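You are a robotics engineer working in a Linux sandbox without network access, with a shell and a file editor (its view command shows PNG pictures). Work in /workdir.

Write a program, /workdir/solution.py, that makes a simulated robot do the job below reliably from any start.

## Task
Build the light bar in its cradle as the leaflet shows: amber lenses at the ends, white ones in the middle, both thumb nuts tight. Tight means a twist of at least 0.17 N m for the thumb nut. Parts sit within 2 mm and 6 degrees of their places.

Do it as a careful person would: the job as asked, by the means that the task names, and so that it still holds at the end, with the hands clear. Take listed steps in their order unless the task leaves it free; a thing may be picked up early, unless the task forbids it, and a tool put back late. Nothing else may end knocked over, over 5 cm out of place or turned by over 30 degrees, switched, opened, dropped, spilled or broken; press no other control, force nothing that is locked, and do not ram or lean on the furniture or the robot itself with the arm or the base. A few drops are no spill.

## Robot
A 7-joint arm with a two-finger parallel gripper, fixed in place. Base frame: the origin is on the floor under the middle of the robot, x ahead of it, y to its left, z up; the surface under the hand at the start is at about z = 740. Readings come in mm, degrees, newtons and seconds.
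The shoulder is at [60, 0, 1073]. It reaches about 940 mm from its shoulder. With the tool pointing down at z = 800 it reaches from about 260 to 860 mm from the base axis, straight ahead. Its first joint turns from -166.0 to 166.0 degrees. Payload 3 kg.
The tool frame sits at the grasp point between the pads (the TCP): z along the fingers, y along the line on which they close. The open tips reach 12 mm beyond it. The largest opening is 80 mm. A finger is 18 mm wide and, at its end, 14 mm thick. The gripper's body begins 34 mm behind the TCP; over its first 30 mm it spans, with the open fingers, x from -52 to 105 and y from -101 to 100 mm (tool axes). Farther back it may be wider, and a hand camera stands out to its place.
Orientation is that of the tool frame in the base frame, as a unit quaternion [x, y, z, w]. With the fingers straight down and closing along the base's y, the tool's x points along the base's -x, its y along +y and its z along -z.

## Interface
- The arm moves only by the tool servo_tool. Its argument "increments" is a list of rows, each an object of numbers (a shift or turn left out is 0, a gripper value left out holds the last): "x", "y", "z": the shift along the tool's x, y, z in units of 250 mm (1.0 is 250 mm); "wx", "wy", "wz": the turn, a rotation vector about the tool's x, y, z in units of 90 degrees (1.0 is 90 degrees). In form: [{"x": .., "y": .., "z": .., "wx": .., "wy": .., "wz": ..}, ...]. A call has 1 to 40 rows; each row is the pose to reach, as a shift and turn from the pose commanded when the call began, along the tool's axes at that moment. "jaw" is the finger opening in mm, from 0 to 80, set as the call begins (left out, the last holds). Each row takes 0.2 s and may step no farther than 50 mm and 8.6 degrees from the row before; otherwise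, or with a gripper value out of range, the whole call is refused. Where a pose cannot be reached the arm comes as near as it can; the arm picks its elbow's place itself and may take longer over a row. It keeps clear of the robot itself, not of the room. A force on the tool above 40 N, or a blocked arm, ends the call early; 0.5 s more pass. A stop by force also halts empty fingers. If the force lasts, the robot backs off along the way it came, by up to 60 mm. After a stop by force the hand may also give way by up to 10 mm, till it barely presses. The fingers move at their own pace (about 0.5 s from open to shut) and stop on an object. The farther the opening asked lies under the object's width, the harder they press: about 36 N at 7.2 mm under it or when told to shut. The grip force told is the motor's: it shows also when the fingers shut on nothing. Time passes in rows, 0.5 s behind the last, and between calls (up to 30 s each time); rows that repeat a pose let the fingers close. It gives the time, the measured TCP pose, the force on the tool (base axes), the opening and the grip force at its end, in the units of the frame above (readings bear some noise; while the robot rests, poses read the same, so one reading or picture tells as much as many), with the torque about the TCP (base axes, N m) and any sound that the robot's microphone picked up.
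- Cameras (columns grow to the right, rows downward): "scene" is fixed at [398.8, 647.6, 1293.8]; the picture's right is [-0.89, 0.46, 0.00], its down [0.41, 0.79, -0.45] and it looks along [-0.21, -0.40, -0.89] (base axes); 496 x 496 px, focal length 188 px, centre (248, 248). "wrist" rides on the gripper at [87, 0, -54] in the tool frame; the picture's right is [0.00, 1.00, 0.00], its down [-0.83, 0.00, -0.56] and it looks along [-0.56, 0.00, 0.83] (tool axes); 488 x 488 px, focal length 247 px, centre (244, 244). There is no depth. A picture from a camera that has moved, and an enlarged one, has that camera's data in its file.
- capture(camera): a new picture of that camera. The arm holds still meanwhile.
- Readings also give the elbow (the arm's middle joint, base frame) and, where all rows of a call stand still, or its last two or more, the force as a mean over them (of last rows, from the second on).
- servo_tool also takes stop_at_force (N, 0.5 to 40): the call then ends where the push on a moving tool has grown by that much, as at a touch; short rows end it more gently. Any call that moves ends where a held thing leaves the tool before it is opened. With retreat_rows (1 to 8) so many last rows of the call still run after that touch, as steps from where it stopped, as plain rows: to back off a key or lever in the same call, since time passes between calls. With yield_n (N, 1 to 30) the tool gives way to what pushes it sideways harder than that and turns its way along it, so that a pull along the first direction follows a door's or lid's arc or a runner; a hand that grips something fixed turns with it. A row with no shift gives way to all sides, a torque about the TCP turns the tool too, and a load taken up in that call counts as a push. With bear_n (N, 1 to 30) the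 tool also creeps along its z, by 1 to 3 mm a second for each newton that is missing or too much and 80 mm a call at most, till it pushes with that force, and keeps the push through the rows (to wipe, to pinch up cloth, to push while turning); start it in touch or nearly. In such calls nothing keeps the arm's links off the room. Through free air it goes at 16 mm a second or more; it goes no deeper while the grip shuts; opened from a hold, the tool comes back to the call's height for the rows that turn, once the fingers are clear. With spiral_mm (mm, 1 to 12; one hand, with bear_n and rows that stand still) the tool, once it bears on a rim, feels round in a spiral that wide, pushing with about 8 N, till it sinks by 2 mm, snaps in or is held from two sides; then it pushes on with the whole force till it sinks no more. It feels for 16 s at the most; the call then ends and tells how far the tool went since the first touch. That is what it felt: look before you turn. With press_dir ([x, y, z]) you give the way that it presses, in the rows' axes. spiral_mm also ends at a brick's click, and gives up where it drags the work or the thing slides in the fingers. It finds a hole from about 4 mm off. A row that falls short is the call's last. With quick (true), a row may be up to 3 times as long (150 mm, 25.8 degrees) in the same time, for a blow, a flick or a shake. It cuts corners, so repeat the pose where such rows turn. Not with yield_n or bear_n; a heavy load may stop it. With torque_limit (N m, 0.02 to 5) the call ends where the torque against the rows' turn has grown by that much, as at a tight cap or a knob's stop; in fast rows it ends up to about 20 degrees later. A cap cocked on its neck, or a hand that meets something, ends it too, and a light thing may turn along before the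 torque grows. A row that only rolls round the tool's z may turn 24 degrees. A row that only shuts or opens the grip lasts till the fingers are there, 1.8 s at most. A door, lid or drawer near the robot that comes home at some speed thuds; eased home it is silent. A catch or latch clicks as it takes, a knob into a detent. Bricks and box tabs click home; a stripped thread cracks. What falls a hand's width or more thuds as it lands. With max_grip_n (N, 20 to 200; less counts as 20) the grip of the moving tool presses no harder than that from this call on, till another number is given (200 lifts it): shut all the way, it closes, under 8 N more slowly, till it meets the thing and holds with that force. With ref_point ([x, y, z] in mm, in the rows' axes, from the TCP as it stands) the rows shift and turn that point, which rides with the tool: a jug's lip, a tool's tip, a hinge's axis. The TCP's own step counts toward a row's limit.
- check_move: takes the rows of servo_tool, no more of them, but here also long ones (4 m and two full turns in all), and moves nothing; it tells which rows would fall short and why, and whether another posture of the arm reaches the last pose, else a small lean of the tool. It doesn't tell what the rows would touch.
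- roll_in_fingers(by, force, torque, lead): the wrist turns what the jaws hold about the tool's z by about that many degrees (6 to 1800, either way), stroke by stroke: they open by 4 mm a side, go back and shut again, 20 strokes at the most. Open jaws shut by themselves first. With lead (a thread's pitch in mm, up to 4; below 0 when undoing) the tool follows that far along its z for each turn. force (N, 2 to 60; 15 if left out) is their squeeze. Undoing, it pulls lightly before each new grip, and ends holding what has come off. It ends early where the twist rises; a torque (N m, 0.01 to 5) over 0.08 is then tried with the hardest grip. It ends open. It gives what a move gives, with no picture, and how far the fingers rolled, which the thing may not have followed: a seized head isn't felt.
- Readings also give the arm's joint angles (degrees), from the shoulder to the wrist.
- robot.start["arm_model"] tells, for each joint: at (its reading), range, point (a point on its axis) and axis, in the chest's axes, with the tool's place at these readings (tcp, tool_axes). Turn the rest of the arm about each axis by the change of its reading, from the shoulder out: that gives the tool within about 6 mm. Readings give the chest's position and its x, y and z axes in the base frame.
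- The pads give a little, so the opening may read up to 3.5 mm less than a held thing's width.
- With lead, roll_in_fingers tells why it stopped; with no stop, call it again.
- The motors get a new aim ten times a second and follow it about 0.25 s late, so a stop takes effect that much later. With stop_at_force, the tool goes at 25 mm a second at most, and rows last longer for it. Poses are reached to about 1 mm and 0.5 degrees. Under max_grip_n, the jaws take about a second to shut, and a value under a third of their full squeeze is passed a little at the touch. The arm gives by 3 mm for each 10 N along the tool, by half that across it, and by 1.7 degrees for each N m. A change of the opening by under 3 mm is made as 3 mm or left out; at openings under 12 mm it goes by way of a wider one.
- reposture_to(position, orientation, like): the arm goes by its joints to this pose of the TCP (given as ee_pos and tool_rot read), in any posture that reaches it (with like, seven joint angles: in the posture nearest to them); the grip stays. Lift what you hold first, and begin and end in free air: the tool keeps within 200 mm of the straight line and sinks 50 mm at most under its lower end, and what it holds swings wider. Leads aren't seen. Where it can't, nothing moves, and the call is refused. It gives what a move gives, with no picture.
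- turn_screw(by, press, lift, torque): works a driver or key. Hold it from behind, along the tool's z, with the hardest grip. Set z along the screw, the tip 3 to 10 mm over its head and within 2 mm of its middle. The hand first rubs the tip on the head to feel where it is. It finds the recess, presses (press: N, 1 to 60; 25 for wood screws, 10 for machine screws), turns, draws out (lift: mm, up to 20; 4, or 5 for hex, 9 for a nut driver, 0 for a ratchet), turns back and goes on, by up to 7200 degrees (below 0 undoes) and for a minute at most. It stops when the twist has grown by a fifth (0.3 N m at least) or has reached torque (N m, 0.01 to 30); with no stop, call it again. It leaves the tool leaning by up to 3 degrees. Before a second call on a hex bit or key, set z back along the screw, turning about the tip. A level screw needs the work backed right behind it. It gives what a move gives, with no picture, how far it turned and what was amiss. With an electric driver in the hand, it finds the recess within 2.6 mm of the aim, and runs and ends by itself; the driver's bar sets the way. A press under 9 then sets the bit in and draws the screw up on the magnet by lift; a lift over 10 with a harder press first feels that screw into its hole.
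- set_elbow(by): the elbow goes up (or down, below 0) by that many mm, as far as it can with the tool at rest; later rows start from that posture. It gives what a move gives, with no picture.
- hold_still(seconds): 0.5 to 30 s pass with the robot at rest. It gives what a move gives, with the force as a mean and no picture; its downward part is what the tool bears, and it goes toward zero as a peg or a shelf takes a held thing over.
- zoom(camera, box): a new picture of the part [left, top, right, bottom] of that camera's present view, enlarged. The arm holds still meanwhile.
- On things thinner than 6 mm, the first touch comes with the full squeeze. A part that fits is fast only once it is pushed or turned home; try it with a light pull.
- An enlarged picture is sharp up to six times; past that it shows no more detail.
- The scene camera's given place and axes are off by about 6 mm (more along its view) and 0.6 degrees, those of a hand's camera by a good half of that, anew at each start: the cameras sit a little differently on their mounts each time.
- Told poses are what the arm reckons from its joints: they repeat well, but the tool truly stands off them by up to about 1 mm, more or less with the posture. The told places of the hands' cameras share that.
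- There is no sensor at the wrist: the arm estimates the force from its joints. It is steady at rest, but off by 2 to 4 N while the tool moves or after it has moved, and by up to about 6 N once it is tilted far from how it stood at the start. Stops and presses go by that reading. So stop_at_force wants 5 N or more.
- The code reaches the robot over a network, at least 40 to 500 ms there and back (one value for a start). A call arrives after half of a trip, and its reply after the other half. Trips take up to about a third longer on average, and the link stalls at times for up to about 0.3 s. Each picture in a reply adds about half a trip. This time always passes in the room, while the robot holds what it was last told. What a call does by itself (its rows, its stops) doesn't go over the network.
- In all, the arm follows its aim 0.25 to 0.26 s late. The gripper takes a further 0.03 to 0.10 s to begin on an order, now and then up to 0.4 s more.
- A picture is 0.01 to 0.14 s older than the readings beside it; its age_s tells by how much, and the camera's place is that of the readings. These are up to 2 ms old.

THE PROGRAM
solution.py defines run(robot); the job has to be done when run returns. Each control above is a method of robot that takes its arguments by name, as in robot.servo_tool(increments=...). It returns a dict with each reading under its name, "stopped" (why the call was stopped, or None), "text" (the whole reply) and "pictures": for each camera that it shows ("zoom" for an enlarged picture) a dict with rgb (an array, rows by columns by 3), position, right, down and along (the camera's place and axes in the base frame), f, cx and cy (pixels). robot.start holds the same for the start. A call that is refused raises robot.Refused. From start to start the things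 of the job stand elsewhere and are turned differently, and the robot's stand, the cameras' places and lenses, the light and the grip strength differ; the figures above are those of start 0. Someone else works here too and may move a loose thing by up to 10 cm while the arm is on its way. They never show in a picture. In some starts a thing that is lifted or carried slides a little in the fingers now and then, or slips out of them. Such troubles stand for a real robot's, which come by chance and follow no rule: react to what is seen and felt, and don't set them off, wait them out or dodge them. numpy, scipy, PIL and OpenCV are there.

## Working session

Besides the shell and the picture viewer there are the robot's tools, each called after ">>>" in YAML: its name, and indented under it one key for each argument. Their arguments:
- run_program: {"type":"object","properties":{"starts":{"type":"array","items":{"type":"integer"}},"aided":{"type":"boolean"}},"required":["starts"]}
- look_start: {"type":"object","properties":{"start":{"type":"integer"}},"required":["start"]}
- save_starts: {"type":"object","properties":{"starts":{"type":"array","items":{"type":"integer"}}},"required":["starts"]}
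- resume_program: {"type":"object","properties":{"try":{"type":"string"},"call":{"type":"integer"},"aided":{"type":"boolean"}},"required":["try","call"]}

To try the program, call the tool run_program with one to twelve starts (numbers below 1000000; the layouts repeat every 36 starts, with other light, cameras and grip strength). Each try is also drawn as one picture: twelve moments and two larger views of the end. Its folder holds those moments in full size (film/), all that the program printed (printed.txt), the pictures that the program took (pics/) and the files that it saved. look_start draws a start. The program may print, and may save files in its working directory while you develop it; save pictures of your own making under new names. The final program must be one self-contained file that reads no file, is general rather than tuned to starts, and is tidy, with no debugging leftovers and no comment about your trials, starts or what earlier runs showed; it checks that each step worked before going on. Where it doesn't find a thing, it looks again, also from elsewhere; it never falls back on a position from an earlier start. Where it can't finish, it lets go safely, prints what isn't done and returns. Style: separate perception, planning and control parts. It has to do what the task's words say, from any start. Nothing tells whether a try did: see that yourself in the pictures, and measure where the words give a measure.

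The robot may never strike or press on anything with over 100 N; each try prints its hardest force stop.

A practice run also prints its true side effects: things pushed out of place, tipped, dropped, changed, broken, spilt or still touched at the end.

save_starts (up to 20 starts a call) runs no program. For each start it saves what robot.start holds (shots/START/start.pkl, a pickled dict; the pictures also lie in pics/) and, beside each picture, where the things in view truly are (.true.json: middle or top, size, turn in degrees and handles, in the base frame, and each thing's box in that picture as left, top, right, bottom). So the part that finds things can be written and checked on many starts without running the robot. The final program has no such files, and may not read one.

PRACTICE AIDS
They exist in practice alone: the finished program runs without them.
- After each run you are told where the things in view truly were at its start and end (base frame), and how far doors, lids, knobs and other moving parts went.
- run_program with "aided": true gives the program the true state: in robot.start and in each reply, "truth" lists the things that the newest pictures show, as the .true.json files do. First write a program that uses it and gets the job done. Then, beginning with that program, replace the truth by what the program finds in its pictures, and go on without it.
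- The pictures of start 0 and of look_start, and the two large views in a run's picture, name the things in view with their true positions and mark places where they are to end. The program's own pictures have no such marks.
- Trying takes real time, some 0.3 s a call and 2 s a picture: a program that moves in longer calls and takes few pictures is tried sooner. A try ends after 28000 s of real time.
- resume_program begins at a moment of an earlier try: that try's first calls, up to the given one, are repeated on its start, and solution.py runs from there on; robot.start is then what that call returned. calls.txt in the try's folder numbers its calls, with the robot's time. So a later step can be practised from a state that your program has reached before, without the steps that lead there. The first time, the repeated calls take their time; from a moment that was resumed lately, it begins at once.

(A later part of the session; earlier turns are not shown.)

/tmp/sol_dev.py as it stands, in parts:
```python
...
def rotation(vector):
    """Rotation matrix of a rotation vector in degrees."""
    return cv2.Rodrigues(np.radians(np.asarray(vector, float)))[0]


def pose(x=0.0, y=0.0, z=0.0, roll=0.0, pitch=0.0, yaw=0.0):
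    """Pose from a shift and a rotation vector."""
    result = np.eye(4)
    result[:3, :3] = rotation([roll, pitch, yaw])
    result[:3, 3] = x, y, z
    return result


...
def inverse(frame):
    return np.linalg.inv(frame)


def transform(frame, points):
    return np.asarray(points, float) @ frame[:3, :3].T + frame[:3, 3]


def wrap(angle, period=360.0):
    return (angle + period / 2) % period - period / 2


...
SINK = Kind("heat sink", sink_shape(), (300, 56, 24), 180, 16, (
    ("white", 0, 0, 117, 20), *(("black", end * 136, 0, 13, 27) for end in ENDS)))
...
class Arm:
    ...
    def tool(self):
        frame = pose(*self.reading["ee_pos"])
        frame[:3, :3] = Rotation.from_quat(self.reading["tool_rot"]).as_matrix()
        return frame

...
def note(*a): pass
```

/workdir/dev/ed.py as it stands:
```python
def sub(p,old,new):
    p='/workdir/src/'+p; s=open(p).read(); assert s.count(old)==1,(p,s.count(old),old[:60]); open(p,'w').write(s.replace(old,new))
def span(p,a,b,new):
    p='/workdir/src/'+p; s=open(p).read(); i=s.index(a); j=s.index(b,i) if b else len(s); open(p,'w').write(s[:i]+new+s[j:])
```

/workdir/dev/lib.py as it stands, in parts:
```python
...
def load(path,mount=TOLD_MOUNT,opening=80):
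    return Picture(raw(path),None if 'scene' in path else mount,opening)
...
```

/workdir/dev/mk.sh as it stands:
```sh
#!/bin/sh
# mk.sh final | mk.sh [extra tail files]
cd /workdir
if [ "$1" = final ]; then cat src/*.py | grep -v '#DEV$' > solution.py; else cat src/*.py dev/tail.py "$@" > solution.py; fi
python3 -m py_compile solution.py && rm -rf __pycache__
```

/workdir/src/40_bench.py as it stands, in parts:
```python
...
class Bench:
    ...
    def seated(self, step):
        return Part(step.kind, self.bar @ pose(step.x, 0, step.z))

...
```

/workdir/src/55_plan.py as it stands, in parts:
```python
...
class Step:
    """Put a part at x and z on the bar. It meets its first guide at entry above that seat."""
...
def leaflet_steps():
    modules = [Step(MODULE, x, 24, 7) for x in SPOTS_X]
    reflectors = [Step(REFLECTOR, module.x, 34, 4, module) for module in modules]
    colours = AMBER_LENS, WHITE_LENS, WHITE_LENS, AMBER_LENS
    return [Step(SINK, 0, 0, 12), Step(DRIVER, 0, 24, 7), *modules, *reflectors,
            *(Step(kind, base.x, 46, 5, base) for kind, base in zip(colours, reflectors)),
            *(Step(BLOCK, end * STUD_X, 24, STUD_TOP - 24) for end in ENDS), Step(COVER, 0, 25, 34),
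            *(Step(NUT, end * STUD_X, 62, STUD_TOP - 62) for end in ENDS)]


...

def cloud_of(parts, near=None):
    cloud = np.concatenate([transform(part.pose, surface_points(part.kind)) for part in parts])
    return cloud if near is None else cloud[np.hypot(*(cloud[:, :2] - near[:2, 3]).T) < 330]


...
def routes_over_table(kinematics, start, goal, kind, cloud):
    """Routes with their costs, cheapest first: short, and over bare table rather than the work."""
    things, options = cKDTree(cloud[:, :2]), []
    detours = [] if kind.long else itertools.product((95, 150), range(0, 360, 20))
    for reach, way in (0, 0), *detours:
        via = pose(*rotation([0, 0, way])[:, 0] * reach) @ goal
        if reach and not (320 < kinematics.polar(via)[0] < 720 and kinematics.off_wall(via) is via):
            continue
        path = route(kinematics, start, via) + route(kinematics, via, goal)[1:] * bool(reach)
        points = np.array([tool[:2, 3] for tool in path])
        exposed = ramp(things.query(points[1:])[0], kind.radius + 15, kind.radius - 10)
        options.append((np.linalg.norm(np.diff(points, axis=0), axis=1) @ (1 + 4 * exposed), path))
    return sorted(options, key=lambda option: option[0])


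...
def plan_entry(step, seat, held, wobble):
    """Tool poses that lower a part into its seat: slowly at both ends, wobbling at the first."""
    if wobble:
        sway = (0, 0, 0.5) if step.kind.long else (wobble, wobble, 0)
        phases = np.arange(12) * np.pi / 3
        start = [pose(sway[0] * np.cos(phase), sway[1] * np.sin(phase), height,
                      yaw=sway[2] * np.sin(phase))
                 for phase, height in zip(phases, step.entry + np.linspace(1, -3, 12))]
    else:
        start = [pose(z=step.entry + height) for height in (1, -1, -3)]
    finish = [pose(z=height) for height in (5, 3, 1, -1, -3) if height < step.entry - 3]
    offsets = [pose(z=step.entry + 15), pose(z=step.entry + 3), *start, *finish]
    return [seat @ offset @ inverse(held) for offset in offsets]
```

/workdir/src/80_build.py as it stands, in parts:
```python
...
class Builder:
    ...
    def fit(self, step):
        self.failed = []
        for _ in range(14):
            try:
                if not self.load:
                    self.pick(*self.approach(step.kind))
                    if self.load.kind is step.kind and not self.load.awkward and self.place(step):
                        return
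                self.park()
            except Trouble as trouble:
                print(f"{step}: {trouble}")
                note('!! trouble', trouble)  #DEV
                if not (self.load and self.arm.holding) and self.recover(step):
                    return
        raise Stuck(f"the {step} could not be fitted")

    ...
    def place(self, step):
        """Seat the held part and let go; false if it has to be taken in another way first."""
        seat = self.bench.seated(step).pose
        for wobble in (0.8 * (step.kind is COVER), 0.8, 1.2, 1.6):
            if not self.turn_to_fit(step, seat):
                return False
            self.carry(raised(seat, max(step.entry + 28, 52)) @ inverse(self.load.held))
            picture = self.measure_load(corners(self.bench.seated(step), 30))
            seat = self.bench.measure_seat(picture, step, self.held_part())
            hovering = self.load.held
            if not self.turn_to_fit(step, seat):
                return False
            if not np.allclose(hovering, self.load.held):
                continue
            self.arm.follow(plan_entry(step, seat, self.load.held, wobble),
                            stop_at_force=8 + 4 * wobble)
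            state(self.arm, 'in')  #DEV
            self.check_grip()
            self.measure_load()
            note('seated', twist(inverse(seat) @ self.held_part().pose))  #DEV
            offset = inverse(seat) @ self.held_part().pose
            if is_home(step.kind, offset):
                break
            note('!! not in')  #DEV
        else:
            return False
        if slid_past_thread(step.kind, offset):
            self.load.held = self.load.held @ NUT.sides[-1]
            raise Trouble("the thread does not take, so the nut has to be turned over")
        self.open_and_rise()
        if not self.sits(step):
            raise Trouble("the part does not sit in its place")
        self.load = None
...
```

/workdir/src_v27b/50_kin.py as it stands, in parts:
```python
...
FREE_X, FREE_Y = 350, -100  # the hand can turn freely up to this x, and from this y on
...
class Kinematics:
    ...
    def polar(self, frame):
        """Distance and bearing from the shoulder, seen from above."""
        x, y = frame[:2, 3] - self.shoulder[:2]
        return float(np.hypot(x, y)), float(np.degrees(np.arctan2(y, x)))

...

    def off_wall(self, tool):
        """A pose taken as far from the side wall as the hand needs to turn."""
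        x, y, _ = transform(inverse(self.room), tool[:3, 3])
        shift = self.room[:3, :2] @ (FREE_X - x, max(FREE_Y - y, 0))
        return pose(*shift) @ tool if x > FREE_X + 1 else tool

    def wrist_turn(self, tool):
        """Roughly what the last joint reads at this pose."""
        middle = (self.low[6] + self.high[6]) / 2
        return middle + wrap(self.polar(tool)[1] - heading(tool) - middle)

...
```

```bash
cd /workdir && sed -n '/^\[21[0-9] /,/^\[40[0-9] /p' runs/028_start32/log.txt | grep '!!\|grasp\|==\|look \[' | grep -v 'look again' | cut -c1-140 | head -60; grep 'DROP end' runs/028_start27/log.txt | cut -c1-200; sed -n '/== end block at -137/,/== end block at +/p' runs/028_start27/log.txt | cut -c1-140 | head; grep -A12 '== end block at +' runs/028_start27/log.txt | grep held
```

```text
[215 p83] !! DROP white lens 56 {'([-0.0, 78.0, 13.0], 91.0, 65)', '([-12.0, -101.0, -0.0], -152.0, 180)'}
[215 p83] !! trouble the part slipped out of the fingers
[233 p90] !! seek [654.98  44.99] [641.92  49.21 762.71] 63
[237 p91] look [ 0.42 -0.51 -2.33  0.2   4.2   1.14] 0.81 54
[237 p91] !! no approach False [ 649.63   49.85  758.4    99.67    0.17 -148.64]
[246 p96] look [ -0.32   0.25  12.9  179.96  -0.12   0.03] 0.82 43
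[250 p97] look [ 0.07 -1.24 -0.28  0.01  0.01  0.  ] 0.83 40
[250 p97] grasp [461.38  62.54] 406 leans [50. -0.] 56 480 True
[252 p97] !! park [422.55  68.06 761.15]
[259 p99] look [9.75 9.58 2.5  1.16 0.39 6.5 ] 0.28 38
[259 p99] !! no approach True [422.02  59.73 761.   -90.    -0.08   0.08]
[268 p104] look [  0.63  -0.05  13.31 179.97  -0.    -0.04] 0.77 43
[272 p105] look [-0.89 -0.21  0.28 -0.02  0.02  0.12] 0.78 43
[272 p105] grasp [422.03  94.09] 374 leans [-25.  -0.] 56 528 True
[274 p105] !! park [422.54  81.06 761.15]
[281 p107] look [ 6.17  2.87 -9.09  0.08  2.29  2.52] 0.67 59
[285 p108] look [ 4.41  0.2  -0.21 -0.14 -1.24  2.88] 0.68 58
[285 p108] grasp [425.4   99.51] 379 leans [56.  5.] 56 93 True
[287 p108] !! trouble the fingers did not close on the part
[297 p113] look [-8.75 -4.43 -0.63  1.23 -2.71  7.76] 0.31 70
[297 p113] !! no approach True [425.4   99.51 750.45  72.79  65.84 -65.07]
[306 p118] look [ 0.16  0.64 -0.22 -0.04  0.03  0.05] 0.75 66
[306 p118] grasp [422.16 108.46] 378 leans [-0. -0.] 56 7 False
[314 p121] == white lens at +45 mm t 647.5 real 1063
[314 p121] !! no approach False [ 649.63   49.85  758.4    99.67    0.17 -148.64]
[323 p126] look [ 0.2  -0.03 -0.27 -0.08  0.06 -0.02] 0.85 100
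[323 p126] grasp [682.13  49.25] 624 leans [-0. -0.] 68 76 True
[325 p126] !! park [462.59  24.59 740.16]
[332 p128] look [-5.06 -1.96 -3.16  3.01  0.45  1.71] 0.34 66
[332 p128] !! no approach True [ 649.63   49.85  758.4    99.67    0.17 -148.64]
[341 p133] look [-0.19  0.28 -0.72 -0.11  0.02  0.02] 0.72 66
[341 p133] grasp [657.01  49.99] 599 leans [10.  0.] 56 17 False
[350 p135] !! DROP white lens 8 {'([43.0, 6.0, 55.0], -173.0, 8)', '([-46.0, -0.0, 52.0], -89.0, 0)'}
[350 p135] !! trouble the part slipped out of the fingers
[376 p145] !! seek [569.6   6.8] [569.44   5.67 802.41] 8
[380 p146] look [-0.28  0.59 -0.12  0.1   0.03  0.21] 0.59 66
[380 p146] grasp [570.06   6.2 ] 510 leans [8. 1.] 56 19 False
[389 p149] == amber lens at +97 mm t 833.3 real 1473
[392 p150] look [-0.2  -0.14 -0.4  -0.11 -0.02  0.13] 0.69 66
[392 p150] grasp [ 792.4  -261.22] 778 leans [ 0. -0.] 56 8 False
[401 p152] !! DROP amber lens 48 {'([-97.0, 1.0, 52.0], 90.0, 0)', '([126.0, 43.0, 16.0], -56.0, 47)'}
[315 p108] == end block at -137 mm t 789.4 real 1436
[318 p109] look [ 0.42  0.25  0.45  0.   -0.33  0.15] 0.71 47
[318 p109] grasp [ 173.92 -343.01] 362 leans [ 0. -0.] 62 7 False
[320 p109]     shut [173.8, -342.9, 766.9] F [1.0, -0.6, 0.2] w 47.5 40.1 
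[322 p110] held [-0.17  0.11 -0.17  0.24 -0.27 -0.08] 0.6 47
[322 p110] bar [ 0.21  0.12  6.19  0.   -0.01 -0.03] 0.73 22
[323 p110]     in [493.8, -159.0, 797.0] F [0.4, 0.7, 1.0] w 47.5 39.8 stopped in row 11:
[324 p111] held [-0.07  0.06  0.06  0.11  0.16  0.09] 0.68 28
[324 p111] seated [ 0.12 -0.32  0.24 -0.02  0.06  0.25]
[326 p112] placed [ 0.04 -0.09  0.19 -0.1   0.08  0.49] 0.83 32
[333 p114] held [-0.15  0.07 -0.07  0.   -0.02 -0.13] 0.58 43
[335 p115] held [ -0.81   1.06   3.05   3.62 -10.65   4.71] 0.53 25
[337 p116] held [-2.3  -2.16  3.96 -3.03 -5.4  -3.05] 0.38 41
```

```bash
cd /workdir && for d in runs/02[0-8]_start*; do [ -f $d/log.txt ] && awk -v d=$d '/== /{f=($4=="LED");st=$7;n=0} f&&/seated/{s=$0} f&&/not in/{n++; if(n<3) print d,st,s}' $d/log.txt; done | cut -c1-110
```

```text
runs/023_start18 +45 [218 p88] seated [ 0.55  0.64  5.86  0.36 -1.76 -0.06]
runs/023_start18 +45 [222 p90] seated [-0.46  0.47  5.82  0.22 -2.19 -0.03]
runs/023_start19 +97 [277 p141] seated [ 0.    0.12  6.44  0.06 -0.01  0.21]
runs/023_start19 +97 [281 p143] seated [-0.45  0.2   6.74  0.06 -0.01  0.19]
runs/028_start29 -45 [90 p37] seated [-11.19   2.98   3.23   1.13 -25.18  -6.34]
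```

```bash
cd /workdir/dev && cat > /tmp/e.py <<'E'
from ed import *
sub('55_plan.py','Step(SINK, 0, 0, 12)','Step(SINK, 0, 0, 9)')
sub('55_plan.py','''def cloud_of(parts''','''def correction(kind, offset):
    """A heat sink that hangs on the cradle's rim by one end has to go towards the other."""
    rise = offset[2, 0] * kind.size[0]
    return pose(-0.6 * np.sign(rise)) if kind is SINK and abs(rise) > 3 else pose()


def cloud_of(parts''')
sub('55_plan.py','sway = (0, 0, 0.5) if step.kind.long else (wobble, wobble, 0)','sway = (0, wobble - 0.8, 0.5) if step.kind.long else (wobble, wobble, 0)')
sub('55_plan.py','''sway[1] * np.sin(phase), height,
                      yaw=sway[2] * np.sin(phase))''','''sway[1] * np.sin(phase), height,
                      yaw=sway[2] * np.cos(phase))''')
sub('80_build.py','''        seat = self.bench.seated(step).pose
        for wobble''','''        seat, trim = self.bench.seated(step).pose, pose()
        for wobble''')
sub('80_build.py','plan_entry(step, seat, self.load.held, wobble)','plan_entry(step, seat @ trim, self.load.held, wobble)')
sub('80_build.py','''            note('!! not in')  #DEV
''','''            trim = trim @ correction(step.kind, offset)
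            note('!! not in')  #DEV
''')
sub('80_build.py','''        for _ in range(14):
            try:''','''        for _ in range(20):
            try:''')
span('50_kin.py','    def off_wall','    def wrist_turn','''    def shifted(self, tool, shift):
        """A pose moved sideways, and turned so that the last joint stays as it is."""
        moved = pose(*tool[:3, 3] + shift)
        turn = wrap(self.polar(moved)[1] - self.polar(tool)[1])
        return moved @ pose(yaw=turn) @ pose(*-tool[:3, 3]) @ tool

    def off_wall(self, tool):
        """A pose taken as far from the side wall as the hand needs to turn."""
        x, y, _ = transform(inverse(self.room), tool[:3, 3])
        shift = self.room[:3, :2] @ (FREE_X - x, max(FREE_Y - y, 0))
        return self.shifted(tool, shift) if x > FREE_X + 1 else tool

''')
sub('55_plan.py','via = pose(*rotation([0, 0, way])[:, 0] * reach) @ goal','via = kinematics.shifted(goal, rotation([0, 0, way])[:, 0] * reach)')
E
PYTHONPATH=. python3 /tmp/e.py; grep -n -A12 'def plan_entry' ../src/55_plan.py; (python3 t10.py $(seq 0 17) > /tmp/o1.txt 2>&1 & python3 t10.py $(seq 18 35) > /tmp/o2.txt 2>&1; wait); cat /tmp/o1.txt /tmp/o2.txt | grep -o '^[0-9]* \|NOGRASP[^|]*\|NOPARK\|PATH[^|]*bad[1-9][^|]*\|Error.*' | tr '\n' ' '
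```

```text
353:def plan_entry(step, seat, held, wobble):
354-    """Tool poses that lower a part into its seat: slowly at both ends, wobbling at the first."""
355-    if wobble:
356-        sway = (0, wobble - 0.8, 0.5) if step.kind.long else (wobble, wobble, 0)
357-        phases = np.arange(12) * np.pi / 3
358-        start = [pose(sway[0] * np.cos(phase), sway[1] * np.sin(phase), height,
359-                      yaw=sway[2] * np.cos(phase))
360-                 for phase, height in zip(phases, step.entry + np.linspace(1, -3, 12))]
361-    else:
362-        start = [pose(z=step.entry + height) for height in (1, -1, -3)]
363-    finish = [pose(z=height) for height in (5, 3, 1, -1, -3) if height < step.entry - 3]
364-    offsets = [pose(z=step.entry + 15), pose(z=step.entry + 3), *start, *finish]
365-    return [seat @ offset @ inverse(held) for offset in offsets]
0  1  2  3  4  5  6  7  8  9  10  11  12  13  14  15  16  17  18  19  20  21  22  23  24  25  PATH LED module at +97 mm bad1 z897  26  27  28  29  30  31  32  33  34  35  
```

```bash
cd /workdir/dev && cat > /tmp/e.py <<'E'
from ed import *
sub('55_plan.py','''sway[0] * np.cos(phase), sway[1] * np.sin(phase), height,
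                      yaw=sway[2] * np.cos(phase))''','''sway[0] * np.sin(phase), sway[1] * np.cos(phase), height,
                      yaw=sway[2] * np.sin(phase))''')
E
PYTHONPATH=. python3 /tmp/e.py; cd ..; cp -r src src_v29; dev/mk.sh
```

```text
(no output)
```

>>> run_program:
  starts: [54,55,72,73,75,77,78,79,82,84,85,87]

```text
start 54: the program ran to its end; ended at 927 s after 290 calls; force stops 0; side effects: none; picture: runs/029_start54/film.png
truly, at the start (base frame, mm): finned heat sink middle [227.0, 317.0, 776.0], turned -32.0 degrees; driver block middle [624.0, 143.0, 753.0], turned 30.0 degrees; square led module middle [22.0, 458.0, 747.0], turned 169.0 degrees; square reflector middle [-40.0, 519.0, 748.0], turned 44.0 degrees; amber lens middle [513.0, 134.0, 746.0], turned -76.0 degrees; square led module middle [96.0, 558.0, 747.0], turned 161.0 degrees; square reflector middle [-31.0, 619.0, 748.0], turned 121.0 degrees; white lens middle [563.0, 61.0, 746.0], turned 176.0 degrees; square led module middle [154.0, 653.0, 747.0], turned 39.0 degrees; square reflector middle [245.0, 782.0, 748.0], turned -177.0 degrees; white lens middle [558.0, 371.0, 746.0], turned -51.0 degrees; square led module middle [23.0, 715.0, 747.0], turned 68.0 degrees; square reflector middle [109.0, 748.0, 748.0], turned 67.0 degrees; amber lens middle [722.0, 367.0, 746.0], turned -65.0 degrees; window cover middle [371.0, 569.0, 759.0], turned -43.0 degrees; end block middle [473.0, 282.0, 758.0], turned 63.0 degrees
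truly, at the end (base frame, mm): finned heat sink middle [291.0, 432.0, 782.0], turned -45.0 degrees; amber lens middle [361.0, 364.0, 798.0], turned -45.0 degrees; white lens middle [260.0, 465.0, 798.0], turned -135.0 degrees; white lens middle [324.0, 401.0, 798.0], turned -135.0 degrees; amber lens middle [223.0, 501.0, 798.0], turned 136.0 degrees; window cover middle [291.0, 433.0, 790.0], turned 135.0 degrees; thumb nut middle [195.0, 529.0, 814.0], turned 94.0 degrees; thumb nut middle [388.0, 336.0, 814.0], turned 153.0 degrees; leaflet middle [528.0, 644.0, 873.0], turned -49.0 degrees
The light bar is built and both thumb nuts are tight.

start 55: the program ran to its end; ended at 895 s after 311 calls; force stops 0; side effects: none; picture: runs/029_start55/film.png
truly, at the start (base frame, mm): finned heat sink middle [331.0, 114.0, 776.0], turned -94.0 degrees; driver block middle [404.0, -211.0, 753.0], turned 103.0 degrees; square led module middle [510.0, 417.0, 747.0], turned 87.0 degrees; square reflector middle [307.0, 363.0, 748.0], turned 41.0 degrees; amber lens middle [405.0, -287.0, 746.0], turned 178.0 degrees; square led module middle [575.0, 343.0, 747.0], turned -172.0 degrees; square reflector middle [448.0, 530.0, 748.0], turned 154.0 degrees; white lens middle [320.0, -227.0, 746.0], turned 45.0 degrees; square led module middle [787.0, 426.0, 747.0], turned 46.0 degrees; square reflector middle [309.0, 435.0, 748.0], turned 104.0 degrees; white lens middle [481.0, -191.0, 746.0], turned 42.0 degrees; square led module middle [447.0, 403.0, 747.0], turned 99.0 degrees; square reflector middle [345.0, 549.0, 748.0], turned 168.0 degrees; amber lens middle [570.0, -287.0, 746.0], turned -141.0 degrees; window cover middle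 [600.0, 100.0, 759.0], turned 94.0 degrees; end block middle [409.0, -128.0, 758.0], turned -168.0 degrees
truly, at the end (base frame, mm): finned heat sink middle [462.0, 100.0, 782.0], turned -90.0 degrees; amber lens middle [462.0, 3.0, 798.0], turned -179.0 degrees; white lens middle [462.0, 55.0, 798.0], turned -90.0 degrees; white lens middle [462.0, 145.0, 798.0], turned 91.0 degrees; amber lens middle [461.0, 197.0, 798.0], turned 90.0 degrees; window cover middle [462.0, 100.0, 790.0], turned -90.0 degrees; end block middle [462.0, 237.0, 788.0], turned -90.0 degrees; thumb nut middle [462.0, -37.0, 814.0], turned -142.0 degrees; thumb nut middle [462.0, 237.0, 814.0], turned -106.0 degrees; leaflet middle [801.0, 40.0, 873.0], turned -88.0 degrees
thumb nut at +137 mm: the part slipped out of the fingers
The light bar is built and both thumb nuts are tight.

start 72: the program ran to its end; ended at 959 s after 307 calls; force stops 0; side effects: none; picture: runs/029_start72/film.png
truly, at the start (base frame, mm): finned heat sink middle [213.0, 392.0, 776.0], turned -39.0 degrees; driver block middle [608.0, 154.0, 753.0], turned -63.0 degrees; square led module middle [158.0, 674.0, 747.0], turned 142.0 degrees; square reflector middle [-10.0, 623.0, 748.0], turned 84.0 degrees; amber lens middle [455.0, 143.0, 746.0], turned -39.0 degrees; square led module middle [95.0, 592.0, 747.0], turned 55.0 degrees; square reflector middle [88.0, 722.0, 748.0], turned 125.0 degrees; white lens middle [531.0, 63.0, 746.0], turned 96.0 degrees; square led module middle [250.0, 795.0, 747.0], turned 16.0 degrees; square reflector middle [47.0, 671.0, 748.0], turned 118.0 degrees; white lens middle [508.0, 197.0, 746.0], turned -77.0 degrees; square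 led module middle [60.0, 523.0, 747.0], turned -152.0 degrees; square reflector middle [103.0, 838.0, 748.0], turned -53.0 degrees; amber lens middle [710.0, 275.0, 746.0], turned 18.0 degrees; window cover middle [358.0, 585.0, 759.0], turned 133.0 degrees; end block middle [514.0, 423.0, 758.0], turned 106.0 degrees
truly, at the end (base frame, mm): finned heat sink middle [327.0, 468.0, 782.0], turned -45.0 degrees; amber lens middle [396.0, 398.0, 798.0], turned -45.0 degrees; white lens middle [359.0, 437.0, 798.0], turned -46.0 degrees; white lens middle [296.0, 500.0, 798.0], turned -45.0 degrees; amber lens middle [259.0, 536.0, 798.0], turned -134.0 degrees; window cover middle [327.0, 468.0, 790.0], turned -45.0 degrees; thumb nut middle [424.0, 371.0, 814.0], turned 177.0 degrees; thumb nut middle [230.0, 565.0, 814.0], turned 81.0 degrees; leaflet middle [504.0, 661.0, 873.0], turned -45.0 degrees
The light bar is built and both thumb nuts are tight.

start 73: the program ran to its end; ended at 943 s after 306 calls; force stops 0; side effects: none; picture: runs/029_start73/film.png
truly, at the start (base frame, mm): finned heat sink middle [233.0, 385.0, 776.0], turned -32.0 degrees; driver block middle [401.0, 247.0, 753.0], turned 26.0 degrees; square led module middle [57.0, 550.0, 747.0], turned 43.0 degrees; square reflector middle [227.0, 839.0, 748.0], turned -91.0 degrees; amber lens middle [544.0, 201.0, 746.0], turned -151.0 degrees; square led module middle [160.0, 646.0, 747.0], turned -59.0 degrees; square reflector middle [50.0, 644.0, 748.0], turned 82.0 degrees; white lens middle [486.0, 157.0, 746.0], turned 48.0 degrees; square led module middle [-8.0, 587.0, 747.0], turned -71.0 degrees; square reflector middle [-19.0, 698.0, 748.0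], turned -87.0 degrees; white lens middle [559.0, 118.0, 746.0], turned 40.0 degrees; square led module middle [99.0, 770.0, 747.0], turned 180.0 degrees; square reflector middle [237.0, 702.0, 748.0], turned -127.0 degrees; amber lens middle [639.0, 239.0, 746.0], turned 148.0 degrees; window cover middle [431.0, 564.0, 759.0], turned -48.0 degrees; end block middle [356.0, 531.0, 758.0], turned -122.0 degrees
truly, at the end (base frame, mm): finned heat sink middle [327.0, 468.0, 782.0], turned -45.0 degrees; amber lens middle [260.0, 536.0, 798.0], turned 45.0 degrees; white lens middle [296.0, 500.0, 798.0], turned 136.0 degrees; white lens middle [360.0, 436.0, 798.0], turned -45.0 degrees; amber lens middle [396.0, 399.0, 798.0], turned 135.0 degrees; window cover middle [327.0, 468.0, 790.0], turned 135.0 degrees; end block middle [230.0, 565.0, 788.0], turned -45.0 degrees; thumb nut middle [424.0, 371.0, 814.0], turned -147.0 degrees; thumb nut middle [230.0, 564.0, 814.0], turned 105.0 degrees; leaflet middle [535.0, 687.0, 873.0], turned -42.0 degrees
LED module at +45 mm: the fingers did not close on the part
The light bar is built and both thumb nuts are tight.

start 75: the program ran to its end; ended at 1034 s after 299 calls; force stops 0; side effects: none; picture: runs/029_start75/film.png
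truly, at the start (base frame, mm): finned heat sink middle [299.0, 248.0, 776.0], turned 128.0 degrees; driver block middle [509.0, 179.0, 753.0], turned 128.0 degrees; square led module middle [116.0, 461.0, 747.0], turned -139.0 degrees; square reflector middle [178.0, 511.0, 748.0], turned 159.0 degrees; amber lens middle [598.0, 146.0, 746.0], turned -20.0 degrees; square led module middle [191.0, 415.0, 747.0], turned -132.0 degrees; square reflector middle [320.0, 723.0, 748.0], turned 95.0 degrees; white lens middle [459.0, 37.0, 746.0], turned -114.0 degrees; square led module middle [56.0, 629.0, 747.0], turned 72.0 degrees; square reflector middle [251.0, 615.0, 748.0], turned 8.0 degrees; white lens middle [687.0, 203.0, 746.0], turned -166.0 degrees; square led module middle [-11.0, 524.0, 747.0], turned -131.0 degrees; square reflector middle [177.0, 793.0, 748.0], turned -115.0 degrees; amber lens middle [798.0, 302.0, 746.0], turned -7.0 degrees; window cover middle [452.0, 459.0, 759.0], turned -40.0 degrees; end block middle [689.0, 53.0, 758.0], turned -32.0 degrees
truly, at the end (base frame, mm): finned heat sink middle [362.0, 362.0, 782.0], turned 135.0 degrees; amber lens middle [295.0, 431.0, 798.0], turned -135.0 degrees; white lens middle [395.0, 330.0, 798.0], turned 135.0 degrees; white lens middle [332.0, 393.0, 798.0], turned -135.0 degrees; amber lens middle [432.0, 293.0, 798.0], turned 45.0 degrees; window cover middle [363.0, 362.0, 790.0], turned -45.0 degrees; end block middle [266.0, 459.0, 788.0], turned 135.0 degrees; thumb nut middle [459.0, 265.0, 814.0], turned 6.0 degrees; thumb nut middle [265.0, 459.0, 814.0], turned -48.0 degrees; leaflet middle [619.0, 570.0, 873.0], turned -50.0 degrees
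The light bar is built and both thumb nuts are tight.

start 77: the program ran to its end; ended at 1064 s after 320 calls; force stops 0; side effects: none; picture: runs/029_start77/film.png
truly, at the start (base frame, mm): finned heat sink middle [259.0, 319.0, 776.0], turned 137.0 degrees; driver block middle [477.0, 108.0, 753.0], turned 62.0 degrees; square led module middle [-3.0, 576.0, 747.0], turned 134.0 degrees; square reflector middle [62.0, 497.0, 748.0], turned -52.0 degrees; amber lens middle [585.0, 95.0, 746.0], turned -35.0 degrees; square led module middle [150.0, 683.0, 747.0], turned -156.0 degrees; square reflector middle [266.0, 621.0, 748.0], turned -2.0 degrees; white lens middle [519.0, 20.0, 746.0], turned 21.0 degrees; square led module middle [184.0, 575.0, 747.0], turned 159.0 degrees; square reflector middle [250.0, 777.0, 748.0], turned -128.0 degrees; white lens middle [647.0, 135.0, 746.0], turned -14.0 degrees; square led module middle [104.0, 778.0, 747.0], turned -109.0 degrees; square reflector middle [92.0, 613.0, 748.0], turned 16.0 degrees; amber lens middle [713.0, 225.0, 746.0], turned -161.0 degrees; window cover middle [427.0, 487.0, 759.0], turned -46.0 degrees; end block middle [645.0, 312.0, 758.0], turned -113.0 degrees
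truly, at the end (base frame, mm): finned heat sink middle [327.0, 397.0, 782.0], turned 135.0 degrees; amber lens middle [396.0, 328.0, 798.0], turned -45.0 degrees; white lens middle [359.0, 365.0, 798.0], turned 135.0 degrees; white lens middle [296.0, 429.0, 798.0], turned 45.0 degrees; amber lens middle [258.0, 467.0, 798.0], turned 45.0 degrees; window cover middle [327.0, 397.0, 790.0], turned 135.0 degrees; thumb nut middle [423.0, 300.0, 814.0], turned -138.0 degrees; thumb nut middle [230.0, 494.0, 814.0], turned 128.0 degrees; leaflet middle [577.0, 613.0, 873.0], turned -40.0 degrees
white lens at +45 mm: the part slipped out of the fingers
white lens at +45 mm: the part slipped out of the fingers
thumb nut at -137 mm: the part slipped out of the fingers
The light bar is built and both thumb nuts are tight.

start 78: the program ran to its end; ended at 930 s after 284 calls; force stops 0; side effects: none; picture: runs/029_start78/film.png
truly, at the start (base frame, mm): finned heat sink middle [394.0, -70.0, 776.0], turned -138.0 degrees; driver block middle [58.0, -383.0, 753.0], turned -129.0 degrees; square led module middle [642.0, 102.0, 747.0], turned 159.0 degrees; square reflector middle [558.0, 89.0, 748.0], turned 141.0 degrees; amber lens middle [181.0, -322.0, 746.0], turned -102.0 degrees; square led module middle [688.0, 56.0, 747.0], turned -46.0 degrees; square reflector middle [663.0, 201.0, 748.0], turned 34.0 degrees; white lens middle [211.0, -469.0, 746.0], turned -85.0 degrees; square led module middle [751.0, 143.0, 747.0], turned -123.0 degrees; square reflector middle [800.0, -112.0, 748.0], turned -143.0 degrees; white lens middle [400.0, -531.0, 746.0], turned 176.0 degrees; square led module middle [689.0, -130.0, 747.0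], turned -61.0 degrees; square reflector middle [782.0, 64.0, 748.0], turned 84.0 degrees; amber lens middle [230.0, -556.0, 746.0], turned 158.0 degrees; window cover middle [531.0, -270.0, 759.0], turned 46.0 degrees; end block middle [209.0, -225.0, 758.0], turned 84.0 degrees
truly, at the end (base frame, mm): finned heat sink middle [468.0, -185.0, 782.0], turned 45.0 degrees; amber lens middle [399.0, -254.0, 798.0], turned -135.0 degrees; white lens middle [435.0, -217.0, 798.0], turned 135.0 degrees; white lens middle [499.0, -154.0, 798.0], turned -135.0 degrees; amber lens middle [536.0, -118.0, 798.0], turned 45.0 degrees; window cover middle [468.0, -185.0, 790.0], turned -135.0 degrees; end block middle [370.0, -282.0, 788.0], turned 45.0 degrees; thumb nut middle [565.0, -89.0, 814.0], turned -136.0 degrees; thumb nut middle [371.0, -282.0, 814.0], turned 95.0 degrees; leaflet middle [702.0, -390.0, 873.0], turned -134.0 degrees
The light bar is built and both thumb nuts are tight.

start 79: the program ran to its end; ended at 905 s after 289 calls; force stops 0; side effects: none; picture: runs/029_start79/film.png
truly, at the start (base frame, mm): finned heat sink middle [336.0, 228.0, 776.0], turned -44.0 degrees; driver block middle [558.0, -15.0, 753.0], turned 64.0 degrees; square led module middle [198.0, 391.0, 747.0], turned -58.0 degrees; square reflector middle [28.0, 535.0, 748.0], turned 121.0 degrees; amber lens middle [669.0, 95.0, 746.0], turned 84.0 degrees; square led module middle [88.0, 657.0, 747.0], turned 38.0 degrees; square reflector middle [213.0, 723.0, 748.0], turned 66.0 degrees; white lens middle [640.0, 23.0, 746.0], turned 26.0 degrees; square led module middle [303.0, 759.0, 747.0], turned -26.0 degrees; square reflector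 middle [126.0, 588.0, 748.0], turned 38.0 degrees; white lens middle [756.0, 265.0, 746.0], turned 32.0 degrees; square led module middle [272.0, 539.0, 747.0], turned 101.0 degrees; square reflector middle [109.0, 512.0, 748.0], turned -159.0 degrees; amber lens middle [782.0, 70.0, 746.0], turned -33.0 degrees; window cover middle [444.0, 484.0, 759.0], turned -46.0 degrees; end block middle [561.0, 166.0, 758.0], turned 129.0 degrees
truly, at the end (base frame, mm): finned heat sink middle [433.0, 362.0, 782.0], turned -45.0 degrees; amber lens middle [365.0, 430.0, 798.0], turned -44.0 degrees; white lens middle [465.0, 330.0, 798.0], turned -135.0 degrees; white lens middle [402.0, 393.0, 798.0], turned 46.0 degrees; amber lens middle [502.0, 293.0, 798.0], turned 45.0 degrees; window cover middle [433.0, 362.0, 790.0], turned 135.0 degrees; thumb nut middle [530.0, 265.0, 814.0], turned -101.0 degrees; thumb nut middle [336.0, 458.0, 814.0], turned 34.0 degrees; leaflet middle [623.0, 641.0, 873.0], turned -55.0 degrees
The light bar is built and both thumb nuts are tight.

start 82: the program ran to its end; ended at 1020 s after 336 calls; force stops 0; side effects: none; picture: runs/029_start82/film.png
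truly, at the start (base frame, mm): finned heat sink middle [301.0, 183.0, 776.0], turned -90.0 degrees; driver block middle [410.0, -80.0, 753.0], turned -141.0 degrees; square led module middle [565.0, 389.0, 747.0], turned 8.0 degrees; square reflector middle [463.0, 426.0, 748.0], turned 115.0 degrees; amber lens middle [396.0, -188.0, 746.0], turned -65.0 degrees; square led module middle [380.0, 464.0, 747.0], turned 130.0 degrees; square reflector middle [724.0, 345.0, 748.0], turned 136.0 degrees; white lens middle [384.0, -257.0, 746.0], turned -9.0 degrees; square led module middle [547.0, 548.0, 747.0], turned -179.0 degrees; square reflector middle [304.0, 500.0, 748.0], turned 107.0 degrees; white lens middle [485.0, -215.0, 746.0], turned -67.0 degrees; square led module middle [377.0, 301.0, 747.0], turned -168.0 degrees; square reflector middle [477.0, 504.0, 748.0], turned 55.0 degrees; amber lens middle [589.0, -190.0, 746.0], turned 118.0 degrees; window cover middle [603.0, 141.0, 759.0], turned -93.0 degrees; end block middle [307.0, -100.0, 758.0], turned 82.0 degrees
truly, at the end (base frame, mm): finned heat sink middle [462.0, 150.0, 782.0], turned 90.0 degrees; amber lens middle [462.0, 53.0, 798.0], turned 90.0 degrees; white lens middle [462.0, 105.0, 798.0], turned 180.0 degrees; white lens middle [463.0, 195.0, 798.0], turned 0.0 degrees; amber lens middle [463.0, 247.0, 798.0], turned -90.0 degrees; window cover middle [462.0, 149.0, 790.0], turned 90.0 degrees; end block middle [462.0, 13.0, 788.0], turned 90.0 degrees; end block middle [462.0, 287.0, 788.0], turned -90.0 degrees; thumb nut middle [462.0, 287.0, 814.0], turned 6.0 degrees; thumb nut middle [462.0, 13.0, 814.0], turned -55.0 degrees; leaflet middle [759.0, 77.0, 873.0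], turned -90.0 degrees
amber lens at +97 mm: the part slipped out of the fingers
amber lens at +97 mm: the part slipped out of the fingers
thumb nut at -137 mm: the part slipped out of the fingers
The light bar is built and both thumb nuts are tight.

start 84: the program ran to its end; ended at 933 s after 278 calls; force stops 0; side effects: none; picture: runs/029_start84/film.png
truly, at the start (base frame, mm): finned heat sink middle [426.0, 95.0, 776.0], turned -81.0 degrees; driver block middle [434.0, -167.0, 753.0], turned -164.0 degrees; square led module middle [408.0, 332.0, 747.0], turned -58.0 degrees; square reflector middle [423.0, 435.0, 748.0], turned 162.0 degrees; amber lens middle [520.0, -252.0, 746.0], turned -131.0 degrees; square led module middle [621.0, 338.0, 747.0], turned 100.0 degrees; square reflector middle [663.0, 427.0, 748.0], turned -128.0 degrees; white lens middle [411.0, -246.0, 746.0], turned 113.0 degrees; square led module middle [696.0, 328.0, 747.0], turned -19.0 degrees; square reflector middle [515.0, 411.0, 748.0], turned 155.0 degrees; white lens middle [597.0, -228.0, 746.0], turned 168.0 degrees; square led module middle [555.0, 508.0, 747.0], turned -8.0 degrees; square reflector middle [432.0, 546.0, 748.0], turned 48.0 degrees; amber lens middle [636.0, -298.0, 746.0], turned -113.0 degrees; window cover middle [689.0, 114.0, 759.0], turned -96.0 degrees; end block middle [583.0, -131.0, 758.0], turned -112.0 degrees
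truly, at the end (base frame, mm): finned heat sink middle [562.0, 100.0, 782.0], turned -90.0 degrees; amber lens middle [562.0, 2.0, 798.0], turned -90.0 degrees; white lens middle [562.0, 144.0, 798.0], turned -180.0 degrees; white lens middle [563.0, 54.0, 798.0], turned 0.0 degrees; amber lens middle [563.0, 196.0, 798.0], turned 90.0 degrees; window cover middle [562.0, 100.0, 790.0], turned 90.0 degrees; end block middle [562.0, 236.0, 788.0], turned -90.0 degrees; thumb nut middle [562.0, -37.0, 814.0], turned -109.0 degrees; thumb nut middle [562.0, 237.0, 814.0], turned -164.0 degrees; leaflet middle [880.0, 103.0, 873.0], turned -94.0 degrees
The light bar is built and both thumb nuts are tight.

start 85: the program ran to its end; ended at 988 s after 318 calls; force stops 0; side effects: none; picture: runs/029_start85/film.png
truly, at the start (base frame, mm): finned heat sink middle [214.0, 407.0, 776.0], turned -44.0 degrees; driver block middle [347.0, 228.0, 753.0], turned 139.0 degrees; square led module middle [-11.0, 549.0, 747.0], turned 157.0 degrees; square reflector middle [-56.0, 660.0, 748.0], turned 20.0 degrees; amber lens middle [469.0, 260.0, 746.0], turned 5.0 degrees; square led module middle [87.0, 574.0, 747.0], turned -73.0 degrees; square reflector middle [36.0, 634.0, 748.0], turned 113.0 degrees; white lens middle [490.0, 163.0, 746.0], turned -49.0 degrees; square led module middle [152.0, 731.0, 747.0], turned 144.0 degrees; square reflector middle [13.0, 812.0, 748.0], turned -57.0 degrees; white lens middle [569.0, 401.0, 746.0], turned -157.0 degrees; square led module middle [52.0, 758.0, 747.0], turned -51.0 degrees; square reflector middle [236.0, 741.0, 748.0], turned -167.0 degrees; amber lens middle [716.0, 374.0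, 746.0], turned 154.0 degrees; window cover middle [383.0, 572.0, 759.0], turned -38.0 degrees; end block middle [556.0, 110.0, 758.0], turned -43.0 degrees
truly, at the end (base frame, mm): finned heat sink middle [292.0, 503.0, 782.0], turned -45.0 degrees; amber lens middle [223.0, 572.0, 798.0], turned -135.0 degrees; white lens middle [323.0, 471.0, 798.0], turned -135.0 degrees; white lens middle [260.0, 535.0, 798.0], turned -135.0 degrees; amber lens middle [360.0, 435.0, 798.0], turned 135.0 degrees; window cover middle [291.0, 504.0, 790.0], turned 135.0 degrees; thumb nut middle [195.0, 600.0, 814.0], turned -100.0 degrees; thumb nut middle [388.0, 406.0, 814.0], turned -154.0 degrees; leaflet middle [547.0, 695.0, 873.0], turned -50.0 degrees
white lens at +45 mm: the part slipped out of the fingers
The light bar is built and both thumb nuts are tight.

start 87: the program ran to its end; ended at 904 s after 281 calls; force stops 0; side effects: none; picture: runs/029_start87/film.png
truly, at the start (base frame, mm): finned heat sink middle [332.0, 189.0, 776.0], turned -102.0 degrees; driver block middle [346.0, -19.0, 753.0], turned -104.0 degrees; square led module middle [310.0, 487.0, 747.0], turned 28.0 degrees; square reflector middle [457.0, 584.0, 748.0], turned -27.0 degrees; amber lens middle [388.0, -209.0, 746.0], turned -59.0 degrees; square led module middle [397.0, 437.0, 747.0], turned 96.0 degrees; square reflector middle [573.0, 438.0, 748.0], turned 114.0 degrees; white lens middle [305.0, -145.0, 746.0], turned 11.0 degrees; square led module middle [502.0, 488.0, 747.0], turned -108.0 degrees; square reflector middle [553.0, 612.0, 748.0], turned 17.0 degrees; white lens middle [467.0, -86.0, 746.0], turned -93.0 degrees; square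 led module middle [700.0, 550.0, 747.0], turned -168.0 degrees; square reflector middle [685.0, 480.0, 748.0], turned -105.0 degrees; amber lens middle [497.0, -154.0, 746.0], turned -61.0 degrees; window cover middle [564.0, 218.0, 759.0], turned -95.0 degrees; end block middle [676.0, -229.0, 758.0], turned -39.0 degrees
truly, at the end (base frame, mm): finned heat sink middle [462.0, 200.0, 782.0], turned 90.0 degrees; amber lens middle [461.0, 296.0, 798.0], turned -180.0 degrees; white lens middle [462.0, 154.0, 798.0], turned -90.0 degrees; white lens middle [462.0, 244.0, 798.0], turned 0.0 degrees; amber lens middle [462.0, 102.0, 798.0], turned -90.0 degrees; window cover middle [462.0, 200.0, 790.0], turned 90.0 degrees; end block middle [462.0, 337.0, 788.0], turned 89.0 degrees; thumb nut middle [462.0, 337.0, 814.0], turned -90.0 degrees; thumb nut middle [462.0, 63.0, 814.0], turned -151.0 degrees; leaflet middle [755.0, 158.0, 873.0], turned -96.0 degrees
The light bar is built and both thumb nuts are tight.
```

```bash
cd /workdir; grep 'roll' runs/029_start73/log.txt | cut -c1-520; grep -B6 -A8 'did not close' runs/029_start73/log.txt | grep -v bench | cut -c1-170; grep -c '!!' runs/029_*/log.txt | tr '\n' ' '; grep -h '!! not in\|look again\|no appr\|sound' runs/029_*/log.txt | cut -d' ' -f3-12 | sed 's/\[.*//' | sort | uniq -c
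```

```text
[268 p98] roll ['ee_pos: [230.3, 564.4, 825.3]', 'force: [0.6, 0.2, -0.7]', 'torque: [-0.05, 0.06, -0.13]', 'gripper_width: 36.3', 'finger_force: 0.1', 'fingers rolled: 1100.0', 'strokes: 7']
[271 p99] roll ['ee_pos: [230.4, 564.3, 825.2]', 'force: [2.2, -0.3, -0.7]', 'torque: [0.13, 0.25, -0.01]', 'gripper_width: 35.3', 'finger_force: 0.2', 'fingers rolled: 890.0', 'strokes: 6']
[274 p100] roll ['ee_pos: [230.1, 564.9, 823.5]', 'force: [0.1, 0.9, -0.5]', 'torque: [-0.06, -0.1, 0.02]', 'gripper_width: 35.3', 'finger_force: 0.0', 'fingers rolled: 184.0', 'strokes: 4', 'stopped: the twist at the wrist rose to the torque asked for']
[277 p101] roll ['ee_pos: [230.2, 564.1, 823.3]', 'force: [1.3, -0.1, 0.3]', 'torque: [-0.07, -0.02, -0.02]', 'gripper_width: 35.3', 'finger_force: 0.0', 'fingers rolled: 1.0', 'strokes: 2', 'stopped: the twist at the wrist rose to the torque asked for']
[294 p107] roll ['ee_pos: [423.5, 370.1, 826.4]', 'force: [-0.2, 0.9, -1.8]', 'torque: [-0.15, 0.05, -0.05]', 'gripper_width: 36.3', 'finger_force: 0.0', 'fingers rolled: 950.0', 'strokes: 6']
[297 p108] roll ['ee_pos: [423.7, 370.1, 824.6]', 'force: [0.5, 0.2, -1.0]', 'torque: [-0.07, 0.08, -0.02]', 'gripper_width: 35.3', 'finger_force: 0.0', 'fingers rolled: 900.0', 'strokes: 6']
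[300 p109] roll ['ee_pos: [423.3, 370.5, 822.9]', 'force: [-0.1, 0.6, -0.9]', 'torque: [-0.1, -0.05, 0.01]', 'gripper_width: 35.0', 'finger_force: 0.0', 'fingers rolled: 313.0', 'strokes: 4', 'stopped: the twist at the wrist rose to the torque asked for']
[303 p110] roll ['ee_pos: [423.4, 370.6, 823.0]', 'force: [0.1, 1.1, -1.7]', 'torque: [-0.24, -0.03, 0.0]', 'gripper_width: 36.3', 'finger_force: 0.0', 'fingers rolled: 23.0', 'strokes: 2', 'stopped: the twist at the wrist rose to the torque asked for']
[75 p32] seated [-0.03  0.15  0.52  0.1  -0.71 -0.24]
[77 p33] placed [ 0.06 -0.17  0.29 -0.04 -0.09 -0.24] 0.81 40
[77 p33] == LED module at +45 mm t 152.9 real 336
[80 p34] look [ 0.14  0.54  0.35 -0.   -0.02 -0.05] 0.91 46
[80 p34] grasp [ 57.38 550.42] 550 leans [0. 0.] 54 7 False
[82 p34]     shut [57.5, 550.7, 754.5] F [1.1, 0.9, 0.5] w 30.1 0.0 
[82 p34] !! trouble the fingers did not close on the part
[92 p39] look [ 0.21  0.53  0.48 -0.01 -0.01  0.16] 0.91 46
[92 p39] grasp [119.26 491.02] 495 leans [-0.  0.] 54 7 False
[94 p39]     shut [119.4, 491.1, 754.7] F [0.6, 0.2, 0.8] w 39.4 23.6 
[97 p40] held [-0.35 -0.04 -0.06  0.02 -0.05  0.07] 0.85 35
[97 p40] bar [ 0.18  0.74  6.3  -0.   -0.    0.02] 0.94 16
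[98 p40]     in [359.2, 436.7, 784.8] F [-0.9, 0.4, 0.7] w 39.4 23.6 stopped in row 9: 
[99 p41] held [-0.37 -0.01  0.34 -0.04  0.59 -0.07] 0.86 15
runs/029_start54/log.txt:2 runs/029_start55/log.txt:3 runs/029_start72/log.txt:3 runs/029_start73/log.txt:2 runs/029_start75/log.txt:2 runs/029_start77/log.txt:6 runs/029_start78/log.txt:0 runs/029_start79/log.txt:1 runs/029_start82/log.txt:8 runs/029_start84/log.txt:0 runs/029_start85/log.txt:4 runs/029_start87/log.txt:0       4 !! no approach True 
```

View /workdir/runs/029_start77/film.png

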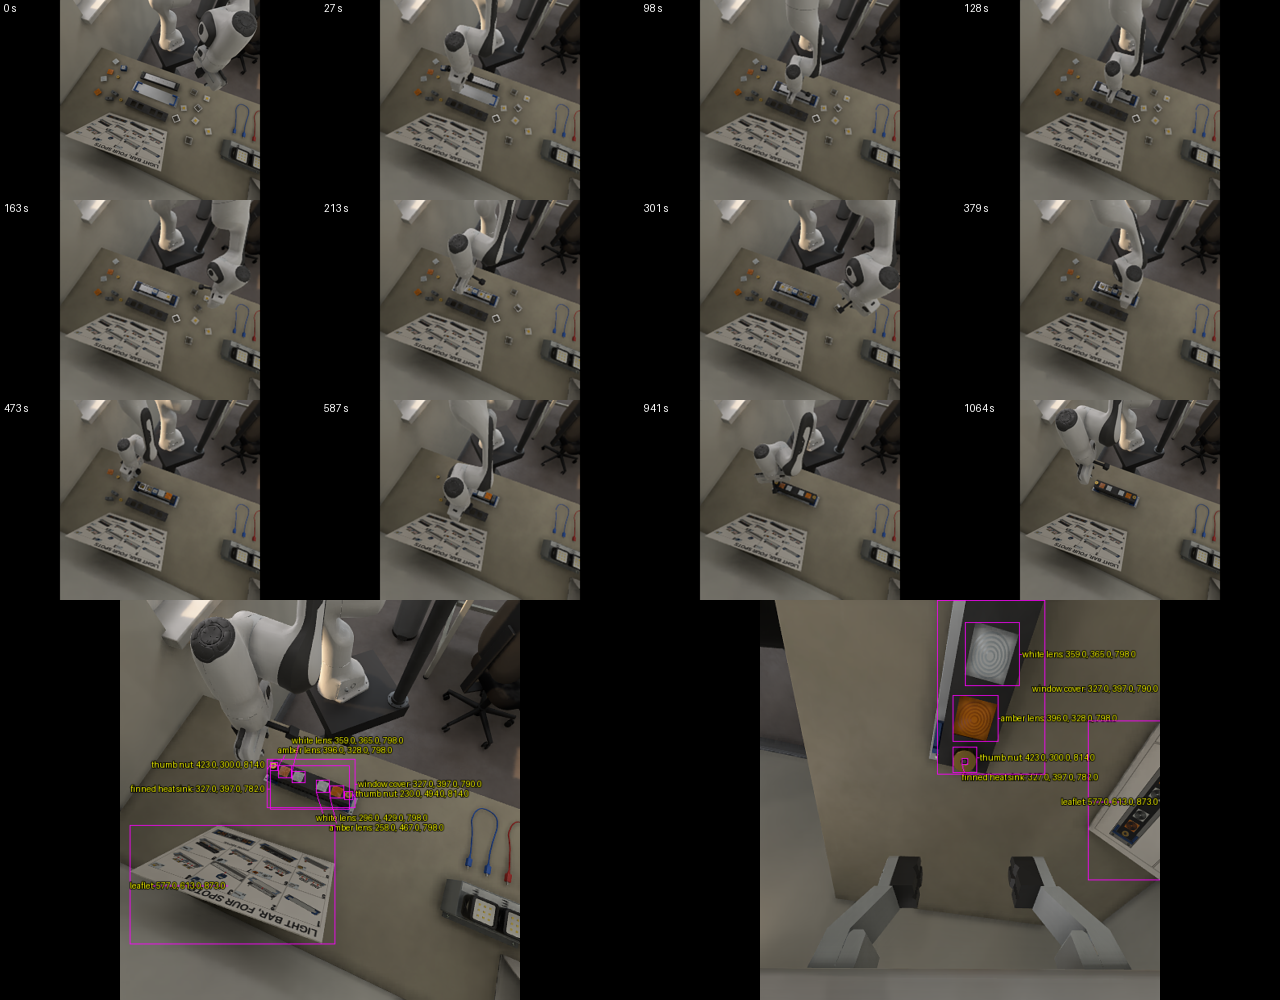

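```bash
cd /workdir && grep -h 'roll_in' runs/*/calls.txt | sed 's/^[^r]*roll/roll/' | cut -c1-120 | sort | uniq -c | sort -rn | head; grep -l 'roll_in' runs/*/calls.txt | tr '\n' ' ' | cut -c1-700; tail -12 runs/029_start84/calls.txt | cut -c1-150; ls dev/*.py | tr '\n' ' '
```

```text
    297 roll_in_fingers
runs/012_start2/calls.txt runs/017_start0/calls.txt runs/017_start1/calls.txt runs/017_start10/calls.txt runs/017_start12/calls.txt runs/017_start13/calls.txt runs/017_start15/calls.txt runs/017_start20/calls.txt runs/017_start22/calls.txt runs/017_start3/calls.txt runs/017_start5/calls.txt runs/017_start6/calls.txt runs/017_start7/calls.txt runs/018_start10/calls.txt runs/019_start15/calls.txt runs/020_start10/calls.txt runs/021_start15/calls.txt runs/024_start38/calls.txt runs/024_start40/calls.txt runs/024_start44/calls.txt runs/024_start45/calls.txt runs/024_start47/calls.txt runs/024_start50/calls.txt runs/024_start52/calls.txt runs/024_start53/calls.txt runs/024_start57/calls.txt runs/
267 812.4 s zoom
268 814.0 s servo_tool
269 875.5 s roll_in_fingers
270 875.9 s zoom
271 877.5 s servo_tool
272 914.9 s roll_in_fingers
273 915.2 s zoom
274 916.8 s servo_tool
275 928.3 s roll_in_fingers
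276 928.7 s zoom
277 931.5 s servo_tool
278 932.9 s servo_tool
dev/base.py dev/cmp.py dev/drop.py dev/e1.py dev/e2.py dev/e3.py dev/e4.py dev/e5.py dev/e6.py dev/e7.py dev/e8.py dev/ed.py dev/g1.py dev/g2.py dev/g3.py dev/g4.py dev/g5.py dev/geo.py dev/lib.py dev/m.py dev/mkstray.py dev/mont.py dev/nonut.py dev/probe.py dev/pv.py dev/st.py dev/stat.py dev/survey.py dev/t1.py dev/t10.py dev/t11.py dev/t12.py dev/t13.py dev/t14.py dev/t15.py dev/t16.py dev/t17.py dev/t18.py dev/t19.py dev/t2.py dev/t20.py dev/t21.py dev/t22.py dev/t23.py dev/t24.py dev/t25.py dev/t26.py dev/t27.py dev/t28.py dev/t29.py dev/t3.py dev/t30.py dev/t31.py dev/t32.py dev/t33.py dev/t34.py dev/t35.py dev/t36.py dev/t4.py dev/t5.py dev/t6.py dev/t7.py dev/t8.py dev/t9.py dev/tail.py 
```

```bash
cd /workdir && cat > solution.py <<'E'
def run(robot):
    def show(tag, r):
        t = robot.capture(camera="wrist").get("truth", [])
        nuts = [(x["centre"], x.get("yaw")) for x in t if "nut" in x["name"]]
        keep = [l for l in r["text"].split("\n") if l.split(":")[0] in ("fingers rolled", "strokes", "stopped", "torque") or "crack" in l or "slip" in l]
        print(tag, nuts, keep)
    show("start", robot.start)
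    for torque in (0.17, 0.21, 0.21, 0.21, 0.24, 0.24, 0.27, 0.27, 0.3, 0.35, 0.4, 0.5, 0.7):
        show(torque, robot.roll_in_fingers(by=360, force=60, torque=torque, lead=1.0))
E
```

```text
(no output)
```

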